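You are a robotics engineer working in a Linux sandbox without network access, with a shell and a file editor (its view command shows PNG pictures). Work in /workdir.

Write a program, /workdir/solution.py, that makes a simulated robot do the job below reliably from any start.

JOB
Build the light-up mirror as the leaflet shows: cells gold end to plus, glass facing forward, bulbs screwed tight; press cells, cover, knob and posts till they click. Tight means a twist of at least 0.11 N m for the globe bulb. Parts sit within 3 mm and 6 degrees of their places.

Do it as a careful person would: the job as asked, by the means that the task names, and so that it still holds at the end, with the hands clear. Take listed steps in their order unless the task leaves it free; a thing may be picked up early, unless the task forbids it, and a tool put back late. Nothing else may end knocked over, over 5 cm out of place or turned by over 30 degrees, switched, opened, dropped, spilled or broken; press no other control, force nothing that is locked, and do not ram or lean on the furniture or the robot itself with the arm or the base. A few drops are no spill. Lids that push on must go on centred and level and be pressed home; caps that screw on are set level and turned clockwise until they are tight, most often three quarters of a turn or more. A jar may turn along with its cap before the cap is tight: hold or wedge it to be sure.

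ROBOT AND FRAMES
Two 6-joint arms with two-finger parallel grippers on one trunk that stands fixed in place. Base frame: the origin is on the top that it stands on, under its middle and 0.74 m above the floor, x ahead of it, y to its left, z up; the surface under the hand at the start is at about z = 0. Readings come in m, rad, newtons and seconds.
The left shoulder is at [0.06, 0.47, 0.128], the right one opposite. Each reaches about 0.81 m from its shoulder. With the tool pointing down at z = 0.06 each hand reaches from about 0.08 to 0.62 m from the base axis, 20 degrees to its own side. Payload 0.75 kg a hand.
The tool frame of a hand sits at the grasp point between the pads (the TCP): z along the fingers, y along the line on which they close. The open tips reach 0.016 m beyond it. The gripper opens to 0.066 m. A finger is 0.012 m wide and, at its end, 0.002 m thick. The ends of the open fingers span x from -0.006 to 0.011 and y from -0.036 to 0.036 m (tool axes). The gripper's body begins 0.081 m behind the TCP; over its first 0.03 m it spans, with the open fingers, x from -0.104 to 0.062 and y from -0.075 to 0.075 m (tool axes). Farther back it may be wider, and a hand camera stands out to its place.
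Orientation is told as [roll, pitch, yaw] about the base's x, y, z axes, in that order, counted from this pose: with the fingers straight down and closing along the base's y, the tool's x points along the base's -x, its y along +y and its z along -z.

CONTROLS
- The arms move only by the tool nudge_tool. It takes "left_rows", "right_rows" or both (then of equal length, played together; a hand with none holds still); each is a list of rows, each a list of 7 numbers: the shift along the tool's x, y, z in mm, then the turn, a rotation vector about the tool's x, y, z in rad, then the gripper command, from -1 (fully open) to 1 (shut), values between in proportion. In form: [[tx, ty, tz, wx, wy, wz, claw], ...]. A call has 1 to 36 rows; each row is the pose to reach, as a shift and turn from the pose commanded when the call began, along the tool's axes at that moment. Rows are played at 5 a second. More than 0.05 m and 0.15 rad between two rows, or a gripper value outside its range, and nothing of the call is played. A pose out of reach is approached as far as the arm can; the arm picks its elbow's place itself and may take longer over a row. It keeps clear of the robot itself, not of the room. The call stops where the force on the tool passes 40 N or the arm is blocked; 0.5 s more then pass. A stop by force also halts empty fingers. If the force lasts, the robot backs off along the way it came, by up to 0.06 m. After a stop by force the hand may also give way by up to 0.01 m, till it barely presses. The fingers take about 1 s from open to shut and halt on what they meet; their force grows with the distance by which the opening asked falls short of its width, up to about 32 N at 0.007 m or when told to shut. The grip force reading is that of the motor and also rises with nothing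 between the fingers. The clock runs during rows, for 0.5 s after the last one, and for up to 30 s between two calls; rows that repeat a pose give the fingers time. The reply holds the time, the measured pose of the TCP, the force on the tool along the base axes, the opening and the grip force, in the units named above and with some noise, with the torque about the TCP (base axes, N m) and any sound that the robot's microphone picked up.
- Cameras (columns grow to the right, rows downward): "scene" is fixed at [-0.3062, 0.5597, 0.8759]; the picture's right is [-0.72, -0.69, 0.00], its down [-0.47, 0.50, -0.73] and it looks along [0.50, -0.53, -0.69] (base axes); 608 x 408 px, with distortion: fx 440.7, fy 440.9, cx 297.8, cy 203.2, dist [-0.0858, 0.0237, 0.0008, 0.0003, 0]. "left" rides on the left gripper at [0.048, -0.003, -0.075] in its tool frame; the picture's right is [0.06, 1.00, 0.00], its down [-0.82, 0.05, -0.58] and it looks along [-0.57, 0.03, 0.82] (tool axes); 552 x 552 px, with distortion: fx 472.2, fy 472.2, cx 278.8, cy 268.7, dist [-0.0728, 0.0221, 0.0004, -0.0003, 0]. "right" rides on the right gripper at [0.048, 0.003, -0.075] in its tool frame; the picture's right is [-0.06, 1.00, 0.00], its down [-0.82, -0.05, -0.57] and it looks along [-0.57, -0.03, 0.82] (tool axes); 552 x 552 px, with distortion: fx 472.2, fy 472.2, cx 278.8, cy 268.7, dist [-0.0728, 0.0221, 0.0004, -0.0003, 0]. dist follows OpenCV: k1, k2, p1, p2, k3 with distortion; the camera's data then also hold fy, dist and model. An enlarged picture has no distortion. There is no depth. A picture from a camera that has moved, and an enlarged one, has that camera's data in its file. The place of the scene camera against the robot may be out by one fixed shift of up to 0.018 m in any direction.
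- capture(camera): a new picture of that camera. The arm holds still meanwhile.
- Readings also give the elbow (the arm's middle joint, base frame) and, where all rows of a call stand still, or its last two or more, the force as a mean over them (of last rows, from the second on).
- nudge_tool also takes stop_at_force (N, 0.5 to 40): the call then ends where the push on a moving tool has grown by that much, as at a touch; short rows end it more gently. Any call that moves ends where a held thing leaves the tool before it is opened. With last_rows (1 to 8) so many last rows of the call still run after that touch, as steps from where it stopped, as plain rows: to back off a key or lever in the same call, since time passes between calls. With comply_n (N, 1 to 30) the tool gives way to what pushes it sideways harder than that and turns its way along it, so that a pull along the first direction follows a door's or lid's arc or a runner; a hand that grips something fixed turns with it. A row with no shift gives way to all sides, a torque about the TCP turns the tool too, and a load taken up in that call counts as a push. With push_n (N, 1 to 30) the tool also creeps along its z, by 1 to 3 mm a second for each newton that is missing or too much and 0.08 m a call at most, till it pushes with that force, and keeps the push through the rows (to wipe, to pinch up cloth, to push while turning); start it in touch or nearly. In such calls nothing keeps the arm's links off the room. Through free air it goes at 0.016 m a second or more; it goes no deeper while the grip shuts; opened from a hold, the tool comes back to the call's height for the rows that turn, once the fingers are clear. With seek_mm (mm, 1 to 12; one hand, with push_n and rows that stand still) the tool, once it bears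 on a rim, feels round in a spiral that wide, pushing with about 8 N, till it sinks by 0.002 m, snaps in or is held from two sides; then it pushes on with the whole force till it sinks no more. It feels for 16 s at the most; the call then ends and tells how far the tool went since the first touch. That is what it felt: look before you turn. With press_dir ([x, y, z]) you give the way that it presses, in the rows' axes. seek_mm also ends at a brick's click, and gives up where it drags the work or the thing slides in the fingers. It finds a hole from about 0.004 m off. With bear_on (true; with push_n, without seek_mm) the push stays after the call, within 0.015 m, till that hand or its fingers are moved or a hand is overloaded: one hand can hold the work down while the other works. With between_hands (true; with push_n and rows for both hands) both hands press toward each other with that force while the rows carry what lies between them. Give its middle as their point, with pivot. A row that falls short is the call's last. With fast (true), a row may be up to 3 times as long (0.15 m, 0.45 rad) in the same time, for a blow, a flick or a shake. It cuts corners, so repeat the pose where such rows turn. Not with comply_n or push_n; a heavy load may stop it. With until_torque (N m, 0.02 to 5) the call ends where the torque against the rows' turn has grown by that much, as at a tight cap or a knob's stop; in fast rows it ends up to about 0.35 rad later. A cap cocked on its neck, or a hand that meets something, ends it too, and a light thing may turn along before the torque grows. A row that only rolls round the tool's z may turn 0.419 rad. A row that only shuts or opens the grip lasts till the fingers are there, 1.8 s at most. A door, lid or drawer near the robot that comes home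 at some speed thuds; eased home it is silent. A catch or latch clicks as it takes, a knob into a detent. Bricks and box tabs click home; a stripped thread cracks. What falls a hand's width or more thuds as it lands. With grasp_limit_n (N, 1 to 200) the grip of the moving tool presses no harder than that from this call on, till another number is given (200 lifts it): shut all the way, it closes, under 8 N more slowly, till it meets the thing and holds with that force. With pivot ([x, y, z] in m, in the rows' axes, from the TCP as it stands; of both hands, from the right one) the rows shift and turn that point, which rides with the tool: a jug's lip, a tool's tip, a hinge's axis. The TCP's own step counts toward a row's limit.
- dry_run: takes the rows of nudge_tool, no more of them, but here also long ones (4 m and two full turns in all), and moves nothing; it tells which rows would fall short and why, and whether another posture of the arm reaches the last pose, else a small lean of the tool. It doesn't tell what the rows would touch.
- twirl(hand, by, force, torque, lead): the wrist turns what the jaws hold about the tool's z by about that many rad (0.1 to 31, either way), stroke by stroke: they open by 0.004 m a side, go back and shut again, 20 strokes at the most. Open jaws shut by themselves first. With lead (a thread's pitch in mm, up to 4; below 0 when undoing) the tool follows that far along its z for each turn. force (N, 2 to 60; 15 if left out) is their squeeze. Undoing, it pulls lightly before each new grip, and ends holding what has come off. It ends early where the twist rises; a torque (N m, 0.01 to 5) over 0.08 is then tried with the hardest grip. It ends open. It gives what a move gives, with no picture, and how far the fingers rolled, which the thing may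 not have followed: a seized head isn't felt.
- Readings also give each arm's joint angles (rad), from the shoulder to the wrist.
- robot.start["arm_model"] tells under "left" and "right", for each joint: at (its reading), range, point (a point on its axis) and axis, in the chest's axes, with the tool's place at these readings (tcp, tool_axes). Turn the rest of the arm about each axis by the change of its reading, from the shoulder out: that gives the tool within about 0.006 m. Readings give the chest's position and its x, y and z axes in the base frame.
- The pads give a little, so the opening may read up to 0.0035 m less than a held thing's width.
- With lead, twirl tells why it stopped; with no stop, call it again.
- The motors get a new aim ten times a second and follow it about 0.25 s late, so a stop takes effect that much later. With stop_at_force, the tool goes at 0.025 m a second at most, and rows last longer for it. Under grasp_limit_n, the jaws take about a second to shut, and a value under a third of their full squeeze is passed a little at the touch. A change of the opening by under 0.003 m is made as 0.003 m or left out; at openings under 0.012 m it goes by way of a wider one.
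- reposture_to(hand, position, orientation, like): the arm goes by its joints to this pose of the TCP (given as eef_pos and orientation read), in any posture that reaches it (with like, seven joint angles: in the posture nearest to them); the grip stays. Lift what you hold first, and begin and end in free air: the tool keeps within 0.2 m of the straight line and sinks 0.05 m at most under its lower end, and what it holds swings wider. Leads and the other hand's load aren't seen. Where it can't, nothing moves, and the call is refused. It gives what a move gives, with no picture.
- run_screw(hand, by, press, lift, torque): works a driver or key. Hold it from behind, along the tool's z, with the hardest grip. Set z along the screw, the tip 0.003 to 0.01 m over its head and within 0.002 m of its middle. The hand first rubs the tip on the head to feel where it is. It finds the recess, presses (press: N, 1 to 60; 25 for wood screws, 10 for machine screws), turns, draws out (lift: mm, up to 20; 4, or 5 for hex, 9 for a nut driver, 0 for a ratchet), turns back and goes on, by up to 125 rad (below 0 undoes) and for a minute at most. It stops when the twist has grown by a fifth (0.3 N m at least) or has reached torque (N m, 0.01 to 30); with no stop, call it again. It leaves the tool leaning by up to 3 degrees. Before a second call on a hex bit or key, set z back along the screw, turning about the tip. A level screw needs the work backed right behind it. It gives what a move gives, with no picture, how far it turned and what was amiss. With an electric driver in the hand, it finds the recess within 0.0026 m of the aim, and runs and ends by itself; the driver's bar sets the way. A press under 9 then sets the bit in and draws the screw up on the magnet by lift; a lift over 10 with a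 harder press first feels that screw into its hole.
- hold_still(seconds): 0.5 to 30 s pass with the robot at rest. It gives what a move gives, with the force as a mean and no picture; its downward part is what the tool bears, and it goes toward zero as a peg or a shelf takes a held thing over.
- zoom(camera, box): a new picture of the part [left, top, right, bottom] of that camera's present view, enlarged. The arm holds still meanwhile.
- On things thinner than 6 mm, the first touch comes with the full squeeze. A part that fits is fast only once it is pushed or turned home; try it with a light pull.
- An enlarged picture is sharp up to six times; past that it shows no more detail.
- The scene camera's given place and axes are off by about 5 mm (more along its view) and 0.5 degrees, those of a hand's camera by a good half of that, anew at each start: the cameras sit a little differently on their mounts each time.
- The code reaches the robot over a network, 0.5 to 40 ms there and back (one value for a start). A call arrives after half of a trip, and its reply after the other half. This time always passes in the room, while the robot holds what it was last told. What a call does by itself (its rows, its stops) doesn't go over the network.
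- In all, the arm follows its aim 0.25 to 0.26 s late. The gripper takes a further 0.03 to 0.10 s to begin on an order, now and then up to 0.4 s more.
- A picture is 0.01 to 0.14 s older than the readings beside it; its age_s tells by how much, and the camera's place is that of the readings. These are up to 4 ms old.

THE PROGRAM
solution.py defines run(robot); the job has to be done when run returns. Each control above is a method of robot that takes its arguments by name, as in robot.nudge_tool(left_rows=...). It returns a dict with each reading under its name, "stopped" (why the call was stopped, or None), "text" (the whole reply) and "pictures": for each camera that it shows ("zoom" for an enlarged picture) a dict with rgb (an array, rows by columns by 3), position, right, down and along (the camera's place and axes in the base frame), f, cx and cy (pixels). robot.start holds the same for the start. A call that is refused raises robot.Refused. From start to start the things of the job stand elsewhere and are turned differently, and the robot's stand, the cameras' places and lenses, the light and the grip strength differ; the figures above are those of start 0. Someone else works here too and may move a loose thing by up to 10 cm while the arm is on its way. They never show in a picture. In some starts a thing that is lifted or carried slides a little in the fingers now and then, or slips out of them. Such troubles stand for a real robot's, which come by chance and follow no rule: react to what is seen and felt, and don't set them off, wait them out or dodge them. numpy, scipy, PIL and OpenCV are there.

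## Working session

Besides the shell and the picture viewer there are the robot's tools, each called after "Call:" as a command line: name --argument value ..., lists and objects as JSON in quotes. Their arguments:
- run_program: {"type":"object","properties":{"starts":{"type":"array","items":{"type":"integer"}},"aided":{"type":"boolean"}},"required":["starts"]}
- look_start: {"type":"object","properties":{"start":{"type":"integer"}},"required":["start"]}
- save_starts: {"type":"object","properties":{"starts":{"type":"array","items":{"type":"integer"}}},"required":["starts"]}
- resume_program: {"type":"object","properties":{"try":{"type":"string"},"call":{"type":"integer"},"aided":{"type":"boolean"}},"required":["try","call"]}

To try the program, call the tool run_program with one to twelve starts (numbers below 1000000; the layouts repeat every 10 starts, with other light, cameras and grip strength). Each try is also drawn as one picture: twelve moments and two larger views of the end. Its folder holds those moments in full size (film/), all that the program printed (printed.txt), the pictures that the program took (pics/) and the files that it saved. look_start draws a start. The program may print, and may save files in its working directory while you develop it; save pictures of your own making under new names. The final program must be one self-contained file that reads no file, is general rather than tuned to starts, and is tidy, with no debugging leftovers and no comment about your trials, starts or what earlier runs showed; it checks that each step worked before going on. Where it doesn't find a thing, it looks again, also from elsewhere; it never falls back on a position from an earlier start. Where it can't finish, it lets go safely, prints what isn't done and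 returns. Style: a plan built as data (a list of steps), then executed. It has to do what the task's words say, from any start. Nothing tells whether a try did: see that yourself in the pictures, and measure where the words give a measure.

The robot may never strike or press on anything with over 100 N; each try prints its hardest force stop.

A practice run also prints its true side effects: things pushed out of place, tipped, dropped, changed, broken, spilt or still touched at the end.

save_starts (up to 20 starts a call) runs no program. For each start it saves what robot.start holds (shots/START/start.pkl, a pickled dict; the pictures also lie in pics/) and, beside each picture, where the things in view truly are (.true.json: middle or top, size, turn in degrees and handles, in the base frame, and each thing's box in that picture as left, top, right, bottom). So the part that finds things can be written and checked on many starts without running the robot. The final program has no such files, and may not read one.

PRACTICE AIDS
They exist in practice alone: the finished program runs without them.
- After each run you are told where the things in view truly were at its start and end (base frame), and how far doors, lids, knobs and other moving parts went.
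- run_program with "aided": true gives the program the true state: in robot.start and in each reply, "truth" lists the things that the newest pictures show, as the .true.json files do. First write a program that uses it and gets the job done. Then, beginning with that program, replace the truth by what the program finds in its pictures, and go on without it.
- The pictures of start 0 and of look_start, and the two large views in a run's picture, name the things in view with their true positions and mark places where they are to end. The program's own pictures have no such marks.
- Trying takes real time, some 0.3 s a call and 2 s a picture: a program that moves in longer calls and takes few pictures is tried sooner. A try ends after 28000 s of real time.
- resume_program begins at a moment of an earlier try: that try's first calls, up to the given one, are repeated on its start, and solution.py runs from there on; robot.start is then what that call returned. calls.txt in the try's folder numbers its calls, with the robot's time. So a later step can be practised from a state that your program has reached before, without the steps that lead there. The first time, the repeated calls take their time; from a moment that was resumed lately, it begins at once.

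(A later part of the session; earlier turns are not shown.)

Call:
run_program --starts '[40,41,42,43,44,45,46,47,48,49]' --aided true

```text
start 40: the program ran to its end; ended at 1935 s after 1026 calls; force stops 0; side effects: none; picture: runs/026_start40/film.png
truly, at the start (base frame, m): mirror panel middle [0.176, 0.325, 0.066], turned -6.0 degrees; bulb rail middle [0.163, 0.202, 0.04], turned -6.0 degrees; round magnifier middle [0.17, 0.264, 0.055], turned -6.0 degrees; blue cell middle [0.153, -0.197, 0.031], turned -90.0 degrees; blue cell middle [0.153, -0.283, 0.031], turned -90.0 degrees; battery cover middle [0.079, -0.205, 0.033], turned -90.0 degrees; dimmer knob middle [0.079, -0.295, 0.031], turned -90.0 degrees; grooved post middle [0.085, 0.272, 0.084], turned -96.0 degrees; grooved post middle [0.254, 0.255, 0.084], turned -96.0 degrees; globe bulb middle [0.212, -0.2, 0.035], turned -90.0 degrees; globe bulb middle [0.212, -0.28, 0.035], turned -90.0 degrees; globe bulb middle [0.272, -0.2, 0.035], turned -90.0 degrees; globe bulb middle [0.272, -0.28, 0.035], turned -90.0 degrees; bulb holder middle [0.167, -0.24, 0.014], turned -90.0 degrees; frame holder middle [0.17, 0.264, 0.012], turned -96.0 degrees
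truly, at the end (base frame, m): mirror panel middle [0.221, -0.001, 0.09], turned -90.0 degrees; bulb rail middle [0.221, -0.001, 0.166], turned -90.0 degrees; round magnifier middle [0.146, -0.092, 0.055], turned -90.0 degrees; battery cover middle [0.151, 0.062, 0.035], turned -90.0 degrees; dimmer knob middle [0.146, -0.03, 0.039], turned -89.0 degrees; grooved post middle [0.221, 0.1, 0.084], turned -90.0 degrees; grooved post middle [0.221, -0.1, 0.084], turned -90.0 degrees; globe bulb middle [0.221, 0.092, 0.194], turned -88.0 degrees; globe bulb middle [0.221, 0.03, 0.194], turned -90.0 degrees; globe bulb middle [0.221, -0.032, 0.194], turned -90.0 degrees; globe bulb middle [0.22, -0.094, 0.194], turned -60.0 degrees; frame holder middle [0.169, 0.265, 0.012], turned -96.0 degrees; bulb holder middle [0.164, -0.245, 0.014], turned -91.0 degrees; mirror leaflet middle [0.434, 0.016, 0.133], turned -93.0 degrees
rail: it did not stay in its seat
the mirror is built
real 2912 pics 207

start 41: the program ran to its end; ended at 2264 s after 1119 calls; force stops 0; side effects: none; picture: runs/026_start41/film.png
truly, at the start (base frame, m): mirror panel middle [0.161, 0.341, 0.066], turned 13.0 degrees; bulb rail middle [0.189, 0.22, 0.04], turned 13.0 degrees; round magnifier middle [0.175, 0.28, 0.055], turned 13.0 degrees; blue cell middle [0.158, -0.219, 0.031], turned -92.0 degrees; blue cell middle [0.154, -0.305, 0.031], turned -92.0 degrees; battery cover middle [0.083, -0.223, 0.033], turned -92.0 degrees; dimmer knob middle [0.079, -0.313, 0.031], turned -92.0 degrees; grooved post middle [0.092, 0.261, 0.084], turned -77.0 degrees; grooved post middle [0.258, 0.299, 0.084], turned -77.0 degrees; globe bulb middle [0.216, -0.224,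 0.035], turned -92.0 degrees; globe bulb middle [0.213, -0.304, 0.035], turned -92.0 degrees; globe bulb middle [0.276, -0.227, 0.035], turned -92.0 degrees; globe bulb middle [0.273, -0.307, 0.035], turned -92.0 degrees; bulb holder middle [0.169, -0.262, 0.014], turned -92.0 degrees; frame holder middle [0.175, 0.28, 0.012], turned -77.0 degrees; mirror leaflet middle [0.445, 0.005, 0.133], turned -90.0 degrees
truly, at the end (base frame, m): mirror panel middle [0.222, -0.002, 0.09], turned -90.0 degrees; bulb rail middle [0.221, -0.001, 0.166], turned -91.0 degrees; round magnifier middle [0.145, -0.092, 0.055], turned -90.0 degrees; battery cover middle [0.152, 0.062, 0.035], turned -90.0 degrees; dimmer knob middle [0.146, -0.03, 0.039], turned -91.0 degrees; grooved post middle [0.222, 0.099, 0.084], turned -90.0 degrees; grooved post middle [0.221, -0.101, 0.084], turned -90.0 degrees; globe bulb middle [0.222, 0.092, 0.194], turned -91.0 degrees; globe bulb middle [0.222, 0.03, 0.194], turned -91.0 degrees; globe bulb middle [0.221, -0.032, 0.194], turned -90.0 degrees; globe bulb middle [0.22, -0.094, 0.194], turned -61.0 degrees; bulb holder middle [0.167, -0.264, 0.014], turned -93.0 degrees; frame holder middle [0.175, 0.281, 0.012], turned -77.0 degrees
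bulb: the rail is not where it was
the mirror is built
real 3417 pics 205

start 42: the program ran to its end; ended at 2283 s after 1070 calls; force stops 0; side effects: none; picture: runs/026_start42/film.png
truly, at the start (base frame, m): mirror panel middle [0.184, 0.314, 0.066], turned -6.0 degrees; bulb rail middle [0.171, 0.19, 0.04], turned -6.0 degrees; round magnifier middle [0.177, 0.252, 0.055], turned -6.0 degrees; blue cell middle [0.166, -0.229, 0.031], turned -90.0 degrees; blue cell middle [0.165, -0.315, 0.031], turned -90.0 degrees; battery cover middle [0.091, -0.237, 0.033], turned -90.0 degrees; dimmer knob middle [0.091, -0.327, 0.031], turned -90.0 degrees; grooved post middle [0.093, 0.261, 0.084], turned -96.0 degrees; grooved post middle [0.262, 0.243, 0.084], turned -96.0 degrees; globe bulb middle [0.224, -0.232, 0.035], turned -90.0 degrees; globe bulb middle [0.224, -0.312, 0.035], turned -90.0 degrees; globe bulb middle [0.284, -0.233, 0.035], turned -90.0 degrees; globe bulb middle [0.284, -0.313, 0.035], turned -90.0 degrees; bulb holder middle [0.179, -0.272, 0.014], turned -90.0 degrees; frame holder middle [0.177, 0.252, 0.012], turned -96.0 degrees
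truly, at the end (base frame, m): mirror panel middle [0.222, -0.001, 0.09], turned -90.0 degrees; bulb rail middle [0.221, -0.001, 0.166], turned -90.0 degrees; round magnifier middle [0.032, -0.129, 0.004], turned -103.0 degrees; battery cover middle [0.151, 0.062, 0.035], turned -90.0 degrees; dimmer knob middle [0.146, -0.03, 0.039], turned -66.0 degrees; grooved post middle [0.221, 0.1, 0.084], turned -90.0 degrees; grooved post middle [0.221, -0.1, 0.084], turned -90.0 degrees; globe bulb middle [0.221, 0.092, 0.194], turned -61.0 degrees; globe bulb middle [0.221, 0.03, 0.194], turned -60.0 degrees; globe bulb middle [0.221, -0.032, 0.194], turned -60.0 degrees; globe bulb middle [0.221, -0.094, 0.194], turned -61.0 degrees; bulb holder middle [0.175, -0.276, 0.014], turned -91.0 degrees; frame holder middle [0.177, 0.253, 0.012], turned -96.0 degrees
knob: it is not where it was
magnifier: the left arm was stopped
magnifier: the magnifier is not to be seen
magnifier: the magnifier is not to be seen
magnifier: it is not where it was
magnifier: the magnifier is not to be seen
magnifier: the magnifier is not to be seen
magnifier: it is not where it was
giving up: the magnifier cannot be fitted
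not done: set magnifier
real 3454 pics 294

start 43: the program ran to its end; ended at 1940 s after 1019 calls; force stops 0; side effects: none; picture: runs/026_start43/film.png
truly, at the start (base frame, m): mirror panel middle [0.147, 0.311, 0.066], turned 2.0 degrees; bulb rail middle [0.15, 0.187, 0.04], turned 2.0 degrees; round magnifier middle [0.149, 0.249, 0.055], turned 2.0 degrees; blue cell middle [0.163, -0.211, 0.031], turned -96.0 degrees; blue cell middle [0.154, -0.297, 0.031], turned -96.0 degrees; battery cover middle [0.088, -0.212, 0.033], turned -96.0 degrees; dimmer knob middle [0.079, -0.301, 0.031], turned -96.0 degrees; grooved post middle [0.064, 0.246, 0.084], turned -88.0 degrees; grooved post middle [0.234, 0.251, 0.084], turned -88.0 degrees; globe bulb middle [0.221, -0.22, 0.035], turned -96.0 degrees; globe bulb middle [0.212, -0.3, 0.035], turned -96.0 degrees; globe bulb middle [0.28, -0.226, 0.035], turned -96.0 degrees; globe bulb middle [0.272, -0.306, 0.035], turned -96.0 degrees; bulb holder middle [0.172, -0.255, 0.014], turned -96.0 degrees; frame holder middle [0.149, 0.249, 0.012], turned -88.0 degrees
truly, at the end (base frame, m): mirror panel middle [0.222, -0.002, 0.09], turned -90.0 degrees; bulb rail middle [0.222, -0.002, 0.166], turned -90.0 degrees; round magnifier middle [0.149, -0.094, 0.055], turned -90.0 degrees; battery cover middle [0.151, 0.06, 0.035], turned -90.0 degrees; dimmer knob middle [0.147, -0.032, 0.039], turned -90.0 degrees; grooved post middle [0.221, 0.099, 0.084], turned -89.0 degrees; grooved post middle [0.222, -0.101, 0.084], turned -90.0 degrees; globe bulb middle [0.222, 0.091, 0.194], turned -89.0 degrees; globe bulb middle [0.222, 0.029, 0.194], turned -90.0 degrees; globe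 bulb middle [0.222, -0.033, 0.194], turned -178.0 degrees; globe bulb middle [0.222, -0.095, 0.194], turned -60.0 degrees; bulb holder middle [0.169, -0.259, 0.014], turned -97.0 degrees; frame holder middle [0.148, 0.251, 0.012], turned -88.0 degrees
the mirror is built
real 3007 pics 199

start 44: the program ran to its end; ended at 2059 s after 1061 calls; force stops 0; side effects: none; picture: runs/026_start44/film.png
truly, at the start (base frame, m): mirror panel middle [0.146, 0.301, 0.066], turned -4.0 degrees; bulb rail middle [0.137, 0.177, 0.04], turned -4.0 degrees; round magnifier middle [0.141, 0.239, 0.055], turned -4.0 degrees; blue cell middle [0.169, -0.218, 0.031], turned -95.0 degrees; blue cell middle [0.162, -0.303, 0.031], turned -95.0 degrees; battery cover middle [0.094, -0.219, 0.033], turned -95.0 degrees; dimmer knob middle [0.087, -0.309, 0.031], turned -95.0 degrees; grooved post middle [0.057, 0.245, 0.084], turned -94.0 degrees; grooved post middle [0.226, 0.233, 0.084], turned -94.0 degrees; globe bulb middle [0.227, -0.225, 0.035], turned -95.0 degrees; globe bulb middle [0.22, -0.305, 0.035], turned -95.0 degrees; globe bulb middle [0.287, -0.23, 0.035], turned -95.0 degrees; globe bulb middle [0.28, -0.31, 0.035], turned -95.0 degrees; bulb holder middle [0.179, -0.262, 0.014], turned -95.0 degrees; frame holder middle [0.141, 0.239, 0.012], turned -94.0 degrees
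truly, at the end (base frame, m): mirror panel middle [0.221, 0.0, 0.09], turned -90.0 degrees; bulb rail middle [0.221, 0.001, 0.166], turned -90.0 degrees; round magnifier middle [0.146, -0.091, 0.055], turned -90.0 degrees; battery cover middle [0.151, 0.063, 0.035], turned -90.0 degrees; dimmer knob middle [0.146, -0.029, 0.039], turned -93.0 degrees; grooved post middle [0.221, 0.101, 0.084], turned -90.0 degrees; grooved post middle [0.221, -0.099, 0.084], turned -89.0 degrees; globe bulb middle [0.221, 0.094, 0.194], turned -89.0 degrees; globe bulb middle [0.221, 0.032, 0.194], turned -89.0 degrees; globe bulb middle [0.221, -0.03, 0.194], turned -89.0 degrees; globe bulb middle [0.221, -0.092, 0.194], turned -61.0 degrees; bulb holder middle [0.177, -0.264, 0.014], turned -95.0 degrees; frame holder middle [0.141, 0.239, 0.012], turned -94.0 degrees
bulb: the right arm cannot reach
bulb: the rail is not where it was
the mirror is built
real 3148 pics 227

start 45: the program ran to its end; ended at 185 s after 94 calls; force stops 0; side effects: none; picture: runs/026_start45/film.png
truly, at the start (base frame, m): mirror panel middle [0.155, 0.338, 0.066], turned 16.0 degrees; bulb rail middle [0.189, 0.219, 0.04], turned 16.0 degrees; round magnifier middle [0.172, 0.278, 0.055], turned 16.0 degrees; blue cell middle [0.16, -0.224, 0.031], turned -86.0 degrees; blue cell middle [0.167, -0.31, 0.031], turned -86.0 degrees; battery cover middle [0.086, -0.238, 0.033], turned -86.0 degrees; dimmer knob middle [0.093, -0.327, 0.031], turned -86.0 degrees; grooved post middle [0.09, 0.255, 0.084], turned -74.0 degrees; grooved post middle [0.254, 0.302, 0.084], turned -74.0 degrees; globe bulb middle [0.219, -0.222, 0.035], turned -86.0 degrees; globe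 bulb middle [0.225, -0.302, 0.035], turned -86.0 degrees; globe bulb middle [0.278, -0.218, 0.035], turned -86.0 degrees; globe bulb middle [0.285, -0.298, 0.035], turned -86.0 degrees; bulb holder middle [0.177, -0.266, 0.014], turned -86.0 degrees; frame holder middle [0.172, 0.278, 0.012], turned -74.0 degrees
truly, at the end (base frame, m): mirror panel middle [0.155, 0.338, 0.066], turned 16.0 degrees; bulb rail middle [0.189, 0.219, 0.04], turned 16.0 degrees; round magnifier middle [0.172, 0.278, 0.055], turned 16.0 degrees; blue cell middle [0.113, -0.146, 0.009], turned -162.0 degrees; blue cell middle [0.167, -0.31, 0.031], turned -86.0 degrees; battery cover middle [0.086, -0.238, 0.033], turned -86.0 degrees; dimmer knob middle [0.093, -0.327, 0.031], turned -86.0 degrees; grooved post middle [0.09, 0.255, 0.084], turned -74.0 degrees; grooved post middle [0.254, 0.302, 0.084], turned -74.0 degrees; globe bulb middle [0.219, -0.222, 0.035], turned -86.0 degrees; globe bulb middle [0.225, -0.302, 0.035], turned -86.0 degrees; globe bulb middle [0.278, -0.218, 0.035], turned -86.0 degrees; globe bulb middle [0.285, -0.298, 0.035], turned -86.0 degrees; bulb holder middle [0.177, -0.266, 0.014], turned -86.0 degrees; frame holder middle [0.172, 0.278, 0.012], turned -74.0 degrees; mirror leaflet middle [0.439, -0.005, 0.133], turned -90.0 degrees
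cell: the right arm was stopped
cell: no grasp is within reach
cell: no grasp is within reach
cell: no grasp is within reach
cell: no grasp is within reach
cell: no grasp is within reach
cell: no grasp is within reach
giving up: the cell cannot be fitted
not done: press cell, press cell, press cover, press knob, press post, press post, set mirror, set rail, set bulb, screw bulb, set bulb, screw bulb, set bulb, screw bulb, set bulb, screw bulb, set magnifier
real 275 pics 29

start 46: the program ran to its end; ended at 1839 s after 982 calls; force stops 0; side effects: none; picture: runs/026_start46/film.png
truly, at the start (base frame, m): mirror panel middle [0.147, 0.334, 0.066], turned 20.0 degrees; bulb rail middle [0.189, 0.217, 0.04], turned 20.0 degrees; round magnifier middle [0.168, 0.275, 0.055], turned 20.0 degrees; blue cell middle [0.168, -0.198, 0.031], turned -94.0 degrees; blue cell middle [0.162, -0.284, 0.031], turned -94.0 degrees; battery cover middle [0.093, -0.201, 0.033], turned -94.0 degrees; dimmer knob middle [0.087, -0.29, 0.031], turned -94.0 degrees; grooved post middle [0.088, 0.247, 0.084], turned -70.0 degrees; grooved post middle [0.248, 0.304, 0.084], turned -70.0 degrees; globe bulb middle [0.226, -0.205, 0.035], turned -94.0 degrees; globe bulb middle [0.221, -0.285, 0.035], turned -94.0 degrees; globe bulb middle [0.286, -0.209, 0.035], turned -94.0 degrees; globe bulb middle [0.28, -0.289, 0.035], turned -94.0 degrees; frame holder middle [0.168, 0.275, 0.012], turned -70.0 degrees; bulb holder middle [0.179, -0.242, 0.014], turned -94.0 degrees; mirror leaflet middle [0.446, 0.006, 0.133], turned -90.0 degrees
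truly, at the end (base frame, m): mirror panel middle [0.222, -0.002, 0.09], turned -90.0 degrees; bulb rail middle [0.221, -0.002, 0.166], turned -90.0 degrees; round magnifier middle [0.145, -0.093, 0.055], turned -91.0 degrees; battery cover middle [0.151, 0.061, 0.035], turned -90.0 degrees; dimmer knob middle [0.146, -0.031, 0.039], turned -91.0 degrees; grooved post middle [0.222, 0.099, 0.084], turned -90.0 degrees; grooved post middle [0.221, -0.101, 0.084], turned -90.0 degrees; globe bulb middle [0.222, 0.091, 0.194], turned -91.0 degrees; globe bulb middle [0.222, 0.029, 0.194], turned -91.0 degrees; globe bulb middle [0.221, -0.033, 0.194], turned -135.0 degrees; globe bulb middle [0.22, -0.095, 0.194], turned -61.0 degrees; frame holder middle [0.168, 0.277, 0.012], turned -70.0 degrees; bulb holder middle [0.176, -0.246, 0.014], turned -95.0 degrees
the mirror is built
real 2862 pics 189

start 47: the program ran to its end; ended at 2028 s after 1097 calls; force stops 0; side effects: none; picture: runs/026_start47/film.png
truly, at the start (base frame, m): mirror panel middle [0.17, 0.326, 0.066], turned 4.0 degrees; bulb rail middle [0.18, 0.202, 0.04], turned 4.0 degrees; round magnifier middle [0.175, 0.264, 0.055], turned 4.0 degrees; blue cell middle [0.165, -0.209, 0.031], turned -96.0 degrees; blue cell middle [0.156, -0.295, 0.031], turned -96.0 degrees; battery cover middle [0.09, -0.21, 0.033], turned -96.0 degrees; dimmer knob middle [0.081, -0.299, 0.031], turned -96.0 degrees; grooved post middle [0.09, 0.257, 0.084], turned -86.0 degrees; grooved post middle [0.26, 0.27, 0.084], turned -86.0 degrees; globe bulb middle [0.223, -0.218, 0.035], turned -96.0 degrees; globe bulb middle [0.215, -0.298, 0.035], turned -96.0 degrees; globe bulb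 middle [0.283, -0.225, 0.035], turned -96.0 degrees; globe bulb middle [0.274, -0.304, 0.035], turned -96.0 degrees; bulb holder middle [0.174, -0.254, 0.014], turned -96.0 degrees; frame holder middle [0.175, 0.264, 0.012], turned -86.0 degrees; mirror leaflet middle [0.443, 0.014, 0.133], turned -88.0 degrees
truly, at the end (base frame, m): mirror panel middle [0.219, -0.003, 0.09], turned -90.0 degrees; bulb rail middle [0.22, -0.002, 0.166], turned -90.0 degrees; round magnifier middle [0.144, -0.094, 0.055], turned -91.0 degrees; battery cover middle [0.15, 0.061, 0.035], turned -90.0 degrees; dimmer knob middle [0.145, -0.031, 0.039], turned -90.0 degrees; grooved post middle [0.22, 0.098, 0.084], turned -90.0 degrees; grooved post middle [0.219, -0.102, 0.084], turned -90.0 degrees; globe bulb middle [0.221, 0.091, 0.194], turned -91.0 degrees; globe bulb middle [0.22, 0.029, 0.194], turned -90.0 degrees; globe bulb middle [0.22, -0.033, 0.194], turned -90.0 degrees; globe bulb middle [0.219, -0.095, 0.194], turned -61.0 degrees; frame holder middle [0.174, 0.266, 0.012], turned -86.0 degrees; bulb holder middle [0.171, -0.256, 0.014], turned -97.0 degrees; mirror leaflet middle [0.443, 0.014, 0.133], turned -88.0 degrees
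the mirror is built
real 3185 pics 223

start 48: the program ran to its end; ended at 3221 s after 1487 calls; force stops 0; side effects: none; picture: runs/026_start48/film.png
truly, at the start (base frame, m): mirror panel middle [0.183, 0.333, 0.066], turned -2.0 degrees; bulb rail middle [0.178, 0.209, 0.04], turned -2.0 degrees; round magnifier middle [0.18, 0.271, 0.055], turned -2.0 degrees; blue cell middle [0.163, -0.231, 0.031], turned -89.0 degrees; blue cell middle [0.165, -0.317, 0.031], turned -89.0 degrees; battery cover middle [0.089, -0.24, 0.033], turned -89.0 degrees; dimmer knob middle [0.091, -0.33, 0.031], turned -89.0 degrees; grooved post middle [0.095, 0.274, 0.084], turned -92.0 degrees; grooved post middle [0.265, 0.268, 0.084], turned -92.0 degrees; globe bulb middle [0.222, -0.232, 0.035], turned -89.0 degrees; globe bulb middle [0.224, -0.312, 0.035], turned -89.0 degrees; globe bulb middle [0.282, -0.231, 0.035], turned -89.0 degrees; globe bulb middle [0.284, -0.311, 0.035], turned -89.0 degrees; frame holder middle [0.18, 0.271, 0.012], turned -92.0 degrees; bulb holder middle [0.178, -0.273, 0.014], turned -89.0 degrees
truly, at the end (base frame, m): mirror panel middle [0.196, -0.016, 0.09], turned -100.0 degrees; bulb rail middle [0.293, -0.059, 0.016], turned 78.0 degrees; round magnifier middle [0.18, 0.271, 0.055], turned -2.0 degrees; battery cover middle [0.137, 0.057, 0.035], turned -99.0 degrees; dimmer knob middle [0.117, -0.032, 0.039], turned -69.0 degrees; grooved post middle [0.213, 0.083, 0.084], turned -100.0 degrees; grooved post middle [0.179, -0.114, 0.084], turned -99.0 degrees; globe bulb middle [0.301, -0.156, 0.016], turned 78.0 degrees; globe bulb middle [0.314, -0.095, 0.016], turned 78.0 degrees; globe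 bulb middle [0.277, 0.007, 0.013], turned -56.0 degrees; globe bulb middle [0.284, -0.311, 0.035], turned -89.0 degrees; frame holder middle [0.18, 0.271, 0.012], turned -92.0 degrees; bulb holder middle [0.179, -0.274, 0.014], turned -89.0 degrees; mirror leaflet middle [0.439, 0.008, 0.133], turned -90.0 degrees
mirror: it did not stay in its seat
rail: it did not stay in its seat
bulb: the rail is not where it was
bulb: the right arm has no free way
bulb: the rail is not where it was
rail: no grasp is within reach
rail: no grasp is within reach
rail: no grasp is within reach
rail: no grasp is within reach
rail: no grasp is within reach
rail: no grasp is within reach
giving up: the rail cannot be fitted
not done: set rail, set bulb, screw bulb, set bulb, screw bulb, set magnifier
real 4888 pics 300

start 49: the program ran to its end; ended at 1951 s after 1014 calls; force stops 0; side effects: none; picture: runs/026_start49/film.png
truly, at the start (base frame, m): mirror panel middle [0.158, 0.306, 0.066], turned -7.0 degrees; bulb rail middle [0.143, 0.183, 0.04], turned -7.0 degrees; round magnifier middle [0.151, 0.244, 0.055], turned -7.0 degrees; blue cell middle [0.168, -0.224, 0.031], turned -90.0 degrees; blue cell middle [0.168, -0.31, 0.031], turned -90.0 degrees; battery cover middle [0.094, -0.231, 0.033], turned -90.0 degrees; dimmer knob middle [0.093, -0.321, 0.031], turned -90.0 degrees; grooved post middle [0.066, 0.254, 0.084], turned -97.0 degrees; grooved post middle [0.235, 0.234, 0.084], turned -97.0 degrees; globe bulb middle [0.227, -0.227, 0.035], turned -90.0 degrees; globe bulb middle [0.226, -0.307, 0.035], turned -90.0 degrees; globe bulb middle [0.287, -0.228, 0.035], turned -90.0 degrees; globe bulb middle [0.286, -0.308, 0.035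], turned -90.0 degrees; bulb holder middle [0.181, -0.267, 0.014], turned -90.0 degrees; frame holder middle [0.151, 0.244, 0.012], turned -97.0 degrees; mirror leaflet middle [0.434, 0.005, 0.133], turned -90.0 degrees
truly, at the end (base frame, m): mirror panel middle [0.221, -0.001, 0.09], turned -90.0 degrees; bulb rail middle [0.221, -0.001, 0.166], turned -90.0 degrees; round magnifier middle [0.146, -0.093, 0.055], turned -90.0 degrees; battery cover middle [0.151, 0.061, 0.035], turned -90.0 degrees; dimmer knob middle [0.146, -0.031, 0.039], turned -90.0 degrees; grooved post middle [0.221, 0.1, 0.084], turned -90.0 degrees; grooved post middle [0.222, -0.1, 0.084], turned -90.0 degrees; globe bulb middle [0.221, 0.092, 0.194], turned -90.0 degrees; globe bulb middle [0.221, 0.03, 0.194], turned -61.0 degrees; globe bulb middle [0.221, -0.032, 0.194], turned -60.0 degrees; globe bulb middle [0.221, -0.094, 0.194], turned -61.0 degrees; bulb holder middle [0.18, -0.269, 0.014], turned -91.0 degrees; frame holder middle [0.151, 0.243, 0.012], turned -97.0 degrees; mirror leaflet middle [0.434, 0.005, 0.133], turned -90.0 degrees
the mirror is built
real 2982 pics 196
```

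```bash
cd /workdir; ls; wc -l src/*.py; cat build.sh; ls dev; ls runs | tail -15
```

```text
build.sh
dev
m1.png
m2.png
pics
runs
shots
solution.py
src
src_v1
start0
  122 src/dbg.py
    2 src/only.py
  626 src/s1_core.py
  146 src/s2_kit.py
  307 src/s3_arm.py
  268 src/s4_cell.py
  514 src/s5_job.py
 1985 total
#!/bin/sh
# build.sh            -> final solution.py ; build.sh a.py b.py -> with dev files appended
cd /workdir
if [ $# -eq 0 ]; then cat src/s[0-9]_*.py | grep -v '^ *note(' > solution.py; else cat src/s[0-9]_*.py "$@" > solution.py; fi
M004.pkl
M004b.pkl
S004.pkl
bsee.py
bundle.py
bundle2.py
fing.py
fr1.py
fr2.py
fr3.py
geo_fing.py
geo_plinth.py
geo_plinth2.py
kin.py
kin1.pkl
kin1.py
kin2.py
kin3.py
kin4.py
lib0.py
lib1.py
log009.pkl
meas.py
mont.py
moves.py
r003
r004
r005_0
r005_1
r005_2
reach.py
resume.py
see.py
stat.py
stitch.py
sub.py
t_fake.py
t_fing.py
t_scene.py
tr.py
txt.sh
vis.py
024_start36
024_start37
024_start38
024_start39
025_start30
026_start40
026_start41
026_start42
026_start43
026_start44
026_start45
026_start46
026_start47
026_start48
026_start49
```

```bash
cd /workdir; cat src/s5_job.py | head -420
```

```text
# ---------------------------------------------------------------- the plan

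@dataclass(frozen=True)
class Kind:
    """How a kind of part is held and fitted."""
    hold: tuple             # the point that lies between the pads
    width: float            # how wide the part is there
    lift: float             # how far it must rise to leave its tray
    depth: float            # how far above its seat it first meets what takes it
    marks: tuple            # the points of it that must find their way in
    shy: float = 3.0        # how far above its seat it may stop before it is pressed
    play: float = 0.8       # how far they may be off for a try
    headings: tuple = (90, -90)
    leans: tuple = (0, 10, 20, 28)
    sways: tuple = (0,)     # turns of the grasp about the part's x
    turns: tuple = (0,)     # turns about z that leave the part the same
    room: tuple = (9, 7)    # how far each finger stands off it in the tray and at the seat


ROUND, FOOT = tuple(range(0, 360, 30)), ((0, 0, 0),)
KINDS = {
    "cell": Kind((0, 0, 4), 18, 25, 23, ((0, -32, 0), (0, 32, 0)), 7, room=(9, 2)),
    "cover": Kind((0, 0, 18), 12, 20, 6, ((0, -40, 0), (0, 40, 0)), turns=(0, 180)),
    "knob": Kind((0, 0, 11), 26, 25, 11, FOOT, headings=ROUND, turns=ROUND),
    "post": Kind((0, 0, 128), 20, 35, 24, FOOT, 6, turns=(0, 180)),
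    "mirror": Kind((0, 0, 105), 6, 35, 131, ((0, -92, 0), (0, 92, 0)), play=1.2, leans=(18, 25, 10)),
    "rail": Kind((0, 0, 19), 32, 20, 11, ((0, -100, 0), (0, 100, 0)), turns=(0, 180)),
    "bulb": Kind((0, 0, 40.5), 33, 35, 7.5, FOOT, 2, headings=ROUND, turns=ROUND),
    "magnifier": Kind((0, 0, 70), 56, 35, 24, FOOT, 3, 0.8, (0, 180), (0, -15, 15, -25, 25), (0, -15, 15, -25, 25), room=(5, 5)),
}


@dataclass(frozen=True)
class Step:
    action: str             # "press" till it clicks, "set" in, or "screw" tight
    part: str
    host: str
    seat: tuple             # where the part ends, in its host's frame


PLAN = [
    Step("press", "cell", "plinth", (-9.5, 62, 15)),
    Step("press", "cell", "plinth", (-40.5, 62, 15)),
    Step("press", "cover", "plinth", (-25, 62, 24)),
    Step("press", "knob", "plinth", (-30, -30, 30.5)),
    Step("press", "post", "plinth", (45, -100, 6)),
    Step("press", "post", "plinth", (45, 100, 6)),
    Step("set", "mirror", "plinth", (45, 0, 30)),
    Step("set", "rail", "plinth", (45, 0, 150.2)),
    *[Step(action, "bulb", "rail", (0, y, z)) for y in (93, 31, -31, -93) for action, z in (("set", 23.5), ("screw", 15.4))],
    Step("set", "magnifier", "plinth", (-30, -92, 6)),
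]


def lay_out(cell):
    """Puts the kit into the cell: the plinth, and the parts as they come in their two trays."""
    snug, lying = spread((0.6, 0.6, 0.15), (0.4, 0.4, 0.8)), spread((1, 1, 0.15), (0.2, 0.2, 1))
    plinth = cell.add("plinth", plinth_shape())
    small, large = cell.add("bulb tray", tray_shape()), cell.add("frame tray", tray_shape(half_y=88, top=24))
    for y in (43, -43):
        cell.add("cell", cell_shape(), small, pose((-14, y, 31)), lying)
    cell.add("cover", cover_shape(), small, pose((-88, 35, 22)), lying)
    cell.add("knob", knob_shape(), small, pose((-88, -55, 22)), lying)
    for x in (45, 105):
        for y in (40, -40):
            cell.add("bulb", bulb_shape(), small, pose((x, y, 6)), snug)
    for x in (85, -85):
        cell.add("post", post_shape(), large, pose((x, 0, 6)), snug)
    cell.add("mirror", mirror_shape(), large, pose((0, 62, 6), Z * 90 * DEG), snug)
    cell.add("rail", rail_shape(), large, pose((0, -62, 24), Z * 90 * DEG), lying)
    cell.add("magnifier", magnifier_shape(), large, pose((0, 0, 6), Z * 90 * DEG), snug)
    cell.holders = [plinth, small, large]


# ---------------------------------------------------------------- doing a step

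GRIPPED = spread(1, (0.5, 1, 0.7))      # how a part may shift as the pads close on it
LET_GO = spread(1, 1)
STROKE = 2.8        # rad of one turn of the wrist
TWIST = 0.25        # N m that a bulb must take; 0.11 are asked for
TRIES = 7


class Fitting:
    """One part's way to its seat."""

    def __init__(self, cell, action, part, host, seat):
        self.cell, self.vision, self.action, self.part, self.host, self.seat = cell, cell.vision, action, part, host, seat
        self.kind = KINDS[part.name]
        self.depth, self.turns = self.kind.depth, self.kind.turns
        self.arm = self.grasp = self.home = None
        self.finished, self.upright, self.troubles = False, True, 0

    @property
    def done(self):
        return self.finished and self.part.parent is self.host and self.over_seat

    @property
    def over_seat(self):
        return norm(self.misses()[:, :2], axis=1).max() < 12

    @property
    def seated(self):
        return norm(self.misses()[:, :2], axis=1).max() < 4 and abs(self.misses()[:, 2]).max() < max(4, self.kind.shy)

    @property
    def held(self):
        return self.arm is not None and self.part.parent is self.arm

    @property
    def gripped(self):
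        return self.arm.width > max(1.2, self.kind.width / 2)

    def attempt(self):
        """Goes on from where the part is now."""
        try:
            if self.troubles:
                self.recover()
            if self.action != "screw":
                self.bring()
            elif self.over_seat:
                self.screw()
            else:
                raise Trouble("it is not in its socket")
        except (Trouble, self.cell.robot.Refused) as trouble:
            note(traceback.format_exc())
            print(f"{self.part.name}: {trouble}")
            self.troubles += 1
            if self.troubles == TRIES:
                raise Trouble(f"the {self.part.name} cannot be fitted") from trouble

    def bring(self):
        if self.held and not self.choose_seat():
            self.put_back()
        if not self.held and not self.seated:
            self.choose_grasp()
            self.fetch()
        if self.held:
            self.insert()
            if self.action == "press":
                self.arm.bear_down(self.part.pose[:3, 3], lambda: self.clicked() or self.height() < -1.2)
            self.release()
        if self.action == "press" and not self.clicked():
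            self.push_home()
        self.finished = True
        self.cell.heard.clear()

    def recover(self):
        """Finds out, after a trouble, where the part and its host are."""
        self.free_hand()
        self.cell.find(self.host if self.held else self.part)

    def free_hand(self):
        """Lifts the part clear, or takes the fingers off it if it is in its seat or no longer between them."""
        arm, part = self.arm, self.part
        if self.held:
            arm.grip(0)
            if self.gripped and not self.seated:
                self.lift()
                return
            part.hang(self.host if self.gripped else self.cell.table, part.pose, LET_GO)
        if arm is not None and norm(arm.pose[:3, 3] - part.middle) < 120:
            if arm.width > 1.2:
                arm.grip(max(arm.width, self.kind.width + 2 * self.kind.room[1]))
            with suppress(NoWay):
                arm.rise(35)
            arm.grip(OPEN)

    def abandon(self):
        self.free_hand()
        if self.held:
            self.put_back()

    def put_back(self):
        """Puts the part back where it came from."""
        back = Fitting(self.cell, "set", self.part, *self.home)
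        back.arm, back.grasp, back.home, back.depth = self.arm, self.grasp, self.home, self.kind.lift - 15
        back.choose_seat()
        try:
            back.insert()
        except NoWay:
            raise
        except Trouble:
            back.descend()
        back.let_go(self.part.pose, LET_GO)

    # taking

    @staticmethod
    def strain(arm, tool, rise, gap):
        """How awkward it is for an arm to come down by rise to that pose of its tool."""
        joints = [arm.solve(raised(tool, height), margin=0.08) for height in (0, rise)]
        if any(j is None for j in joints) or min(map(gap, joints)) < 0.5:
            return np.inf
        return abs(joints[0][5]) + max(0, 10 - gap(joints[0])) / 5

    def choose_grasp(self):
        """Picks the arm, the grasp and the turn of the seat with which both ends of the way can be reached."""
        kind, cell = self.kind, self.cell
        for arm in cell.nearest_arms(self.part):
            at_tray = cell.gauge(arm, [self.part], kind.width + 2 * kind.room[0], alone=True)
            at_seat = cell.gauge(arm, [self.part, self.host], kind.width + 4, alone=True)
            strain = partial(self.strain, arm)
            for lean, sway in product(kind.leans, kind.sways):
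                offers = []
                for heading in kind.headings:
                    grasp = pose(kind.hold, X * sway * DEG) @ pointing((0, 0, 0), heading, lean) @ pose(-PADS)
                    fetch = strain(self.part.pose @ grasp, kind.lift + 10, at_tray)
                    for turn in self.turns if fetch < np.inf else ():
                        seat = self.seat @ turned(Z, turn * DEG)
                        offers.append((fetch + strain(self.host.pose @ seat @ grasp, self.depth + 30, at_seat), grasp, seat))
                cost, grasp, seat = min(offers, key=lambda offer: offer[0], default=(np.inf, None, None))
                if cost < np.inf:
                    self.arm, self.grasp, self.seat, self.upright = arm, grasp, seat, True
                    note("grasp", arm.side, f"{lean}/{sway}", show(grasp), show(seat))
                    return
        raise Trouble("no grasp is within reach")

    def close_in(self):
        """Brings the open fingers round the part."""
        kind, part, arm = self.kind, self.part, self.arm

        def above(height):
            return raised(part.pose @ self.grasp, height)
        top = apply(part.pose, part.shape.corners())[:, 2].max() - apply(part.pose, kind.hold)[2] + 14
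        self.cell.withdraw(self.cell.other(arm))
        arm.grip(OPEN)
        arm.travel(above(top + 25))
        part.loosen(spread((1, 1, 0), (0, 0, 0.4)), pose(part.middle))
        if not self.vision.follow(self.vision.snap(arm.camera), part, pose(part.middle))[part].good:
            raise Trouble("it is not where it was")
        arm.grip(kind.width + 2 * kind.room[0])
        for _ in range(3):
            arm.steady(above(top), 1.0)
            if not self.vision.look(arm.camera, part.middle, 150)[part].good:
                raise Trouble("it is not where it was")
            note("fetch miss", arm.pose[:3, 3] - above(top)[:3, 3])
            if norm((arm.pose - above(top))[:2, 3]) < 1.3:
                break
        arm.rise(above(0)[2, 3] - arm.pose[2, 3], 4)
        note("at grasp", arm.pose[:3, 3] - above(0)[:3, 3])
        if arm.pose[2, 3] > above(0)[2, 3] + 2:
            arm.rise(above(0)[2, 3] - arm.pose[2, 3], 2)
        if norm((arm.pose - above(0))[:3, 3]) > 4.5:
            raise Trouble("the fingers did not get round it")

    def take(self, force=200):
        self.arm.grip(0, force)
        if abs(self.arm.width - self.kind.width + 1.5) > 3.5:
            raise Trouble("the fingers missed it")

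    def fetch(self):
        part = self.part
        self.close_in()
        self.take()
        if part.parent in self.cell.holders:
            part.parent.loosen(FLAT / 2)
        if not self.over_seat:
            self.home = part.parent, inverse(part.parent.pose) @ part.pose
        part.hang(self.arm, part.pose, GRIPPED, self.arm.pads)
        self.lift()
        self.check_hold(self.arm.camera)

    def lift(self):
        """Lifts the part clear of its seat, or of whatever else it stands in."""
        if self.over_seat:
            height = self.depth + 10 - self.height()
        else:
            holder, place = self.home
            height = self.kind.lift + (holder.pose @ place - self.part.pose)[2, 3]
        if height > 0:
            self.arm.rise(height)

    def check_hold(self, camera, focus=None, span=None):
        """Looks how the part sits between the pads now."""
        part, arm = self.part, self.arm
        if not self.gripped:
            raise Trouble("it slipped out of the fingers")
        picture = self.vision.snap(camera, focus, span)
        part.loosen(SLIDE * (1.2, 1.2, 1, 1, 1, 0.8), arm.pads)
        sights = self.vision.fit(picture) if camera is arm.camera else self.vision.follow(picture, part, arm.pads)
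        note("held", arm.width, show(inverse(part.pose) @ arm.pose @ inverse(self.grasp)))
        return sights

    # putting in

    def above_seat(self, height):
        """The tool pose that holds the part that high above its seat: upright, or else with the hand as it took it."""
        tool = inverse(self.part.pose) @ self.arm.pose
        if not self.upright:
            misses = apply(self.grasp @ inverse(tool), self.kind.marks) - self.kind.marks
            tool = pose(-np.r_[misses[:, :2].mean(0), misses[:, 2].min()]) @ self.grasp
        return raised(self.host.pose @ self.seat, height) @ tool

    def choose_seat(self):
        """Finds a turn of the seat that can be reached with the part as it sits in the fingers now."""
        gap, seat = self.cell.gauge(self.arm, [self.part, self.host], alone=True), self.seat
        for self.upright, turn in product((True, False), self.turns):
            self.seat = seat @ turned(Z, turn * DEG)
            if self.strain(self.arm, self.above_seat(0), self.depth + 25, lambda joints: gap(joints) + 2) < np.inf:
                return True
        self.seat = seat
        return False

    def misses(self):
        """How far each of the part's marks is from where it belongs."""
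        return apply(inverse(self.host.pose @ self.seat) @ self.part.pose, self.kind.marks) - self.kind.marks

    def height(self):
        return self.misses()[:, 2].max()

    def watch(self, height):
        """Lets the free hand's camera see the part's marks, at about that height, against the host."""
        camera, place = self.cell.other(self.arm).camera, raised(self.host.pose @ self.seat, height + 6)
        length = norm(self.kind.marks[0])
        views = [(place[:3, 3], 90 + length)] if length < 50 else [(mark, 90) for mark in apply(place, self.kind.marks)]
        return [self.vision.look(camera, *view) for view in views]

    def oversee(self):
        """Makes sure, with the free hand's camera, of the part in the hand and of its host."""
        camera, place = self.cell.other(self.arm).camera, apply(self.host.pose @ self.seat, Z * (self.depth + 10))
        sights = self.check_hold(camera, place, 220 + norm(self.kind.marks[0]))
        if sights[self.host].length > 150 and not sights[self.host].good:
            raise Trouble(f"the {self.host.name} is not where it was")

    def viewpoints(self):
        """Takes the free hand from one place to the next from which it sees the seat."""
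        target = apply(self.host.pose @ self.seat, Z * (self.depth + 10))
        others = [self.arm.solve(self.above_seat(height)) for height in (0, self.depth + 30)]
        others = [joints for joints in others if joints is not None]
        for _ in self.cell.tour(self.cell.other(self.arm), target, [self.part], 6, others=others):
            self.oversee()
            self.watch(self.height())
            yield

    def insert(self):
        """Tries, from ever other views and in the end also a little off the aim, till the part goes down into its seat."""
        kind, arm = self.kind, self.arm
        arm.travel(self.above_seat(self.depth + 25))
        self.check_hold(arm.camera)
        viewpoints = self.viewpoints()
        next(viewpoints, None)
        arm.settle(self.above_seat(self.depth + 10))
        self.cell.heard.clear()
        for attempt in range(12):
            if attempt % 3 == 0:
                next(viewpoints, None)
            probe = 0.25 * max(0, attempt - 4) * np.array([np.cos(2.4 * attempt), np.sin(2.4 * attempt), 0])
            for _ in range(3):
                marks = apply(inverse(arm.pose) @ self.part.pose, kind.marks)
                arm.steady(pose(probe) @ self.above_seat(self.depth + 3), kind.play, marks)
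                self.part.loosen(spread(0.2, 0.15), arm.pads)
                self.watch(self.depth)
                note("hover", self.misses().ravel())
                if norm((self.misses() - probe)[:, :2], axis=1).max() < kind.play + 0.3:
                    break
            self.descend()
            if self.clicked():
                return
            self.oversee()
            note("lowered", self.misses().ravel())
            if self.height() < kind.shy:
                return
            self.lift()
            if not self.choose_seat():
                break
        raise Trouble("it would not go in")

    def descend(self):
        """Lowers the part bit by bit, till it is at its seat or something holds it up."""
        while (height := self.misses()[:, 2].mean()) > 0.8 and not self.clicked():
            inside = height < self.depth - 8
            if self.arm.bearing() > (11 if inside else 7):
                break
            self.arm.rise(-min(height + 1, 14 if inside and self.arm.bearing() < 4 else 6), 3.5)
            note("  down", self.misses().ravel(), self.arm.bearing(), self.cell.heard)
        self.arm.ease()

    def clicked(self):
        return self.action == "press" and any(word in sound for sound in self.cell.heard for word in ("snap", "click"))

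    def push_home(self):
        """Presses the part home from above, with shut fingers."""
        arm, top = self.arm, self.part.shape.corners()[:, 2].max()
        tool = self.part.pose @ pose(Z * (top - self.kind.hold[2])) @ self.grasp @ pose(PADS - TIPS)
        arm.grip(0)
        arm.travel(raised(tool, 20))
        arm.steady(raised(tool, 5), 1.5)
        arm.rise(tool[2, 3] - arm.pose[2, 3] - 1, 2)
        arm.bear_down(apply(tool, TIPS), self.clicked)
        arm.rise(25)
        arm.grip(OPEN)
        if not self.clicked():
            raise Trouble("it did not click")
        self.part.hang(self.host, raised(self.part.pose, -self.misses()[:, 2].mean()), LET_GO / 2)

    def let_go(self, place, deviation):
        """Opens the fingers, draws them off the part and looks at it."""
        part, arm = self.part, self.arm
        part.hang(self.host, place, deviation)
        for thing in {self.host, self.cell.holders[0]} - {self.cell.table}:
            thing.loosen(FLAT / 3)
        arm.grip(self.kind.width + 2 * self.kind.room[1])
        arm.rise(part.shape.corners()[:, 2].max() - self.kind.hold[2] + 24)
        arm.grip(OPEN)
        return self.vision.look(arm.camera)

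    def release(self):
        sights = [self.let_go(raised(self.part.pose, -self.misses()[:, 2].mean()), LET_GO), *self.watch(0)]
        note("left", show(inverse(self.host.pose @ self.seat) @ self.part.pose))
        if not self.clicked() and not (self.seated and any(sight[self.part].good for sight in sights)):
            raise Trouble("it did not stay in its seat")

    # screwing

    def screw(self):
        """Turns the part, stroke by stroke and following it down, till it takes a twist of TWIST."""
        part = self.part
```

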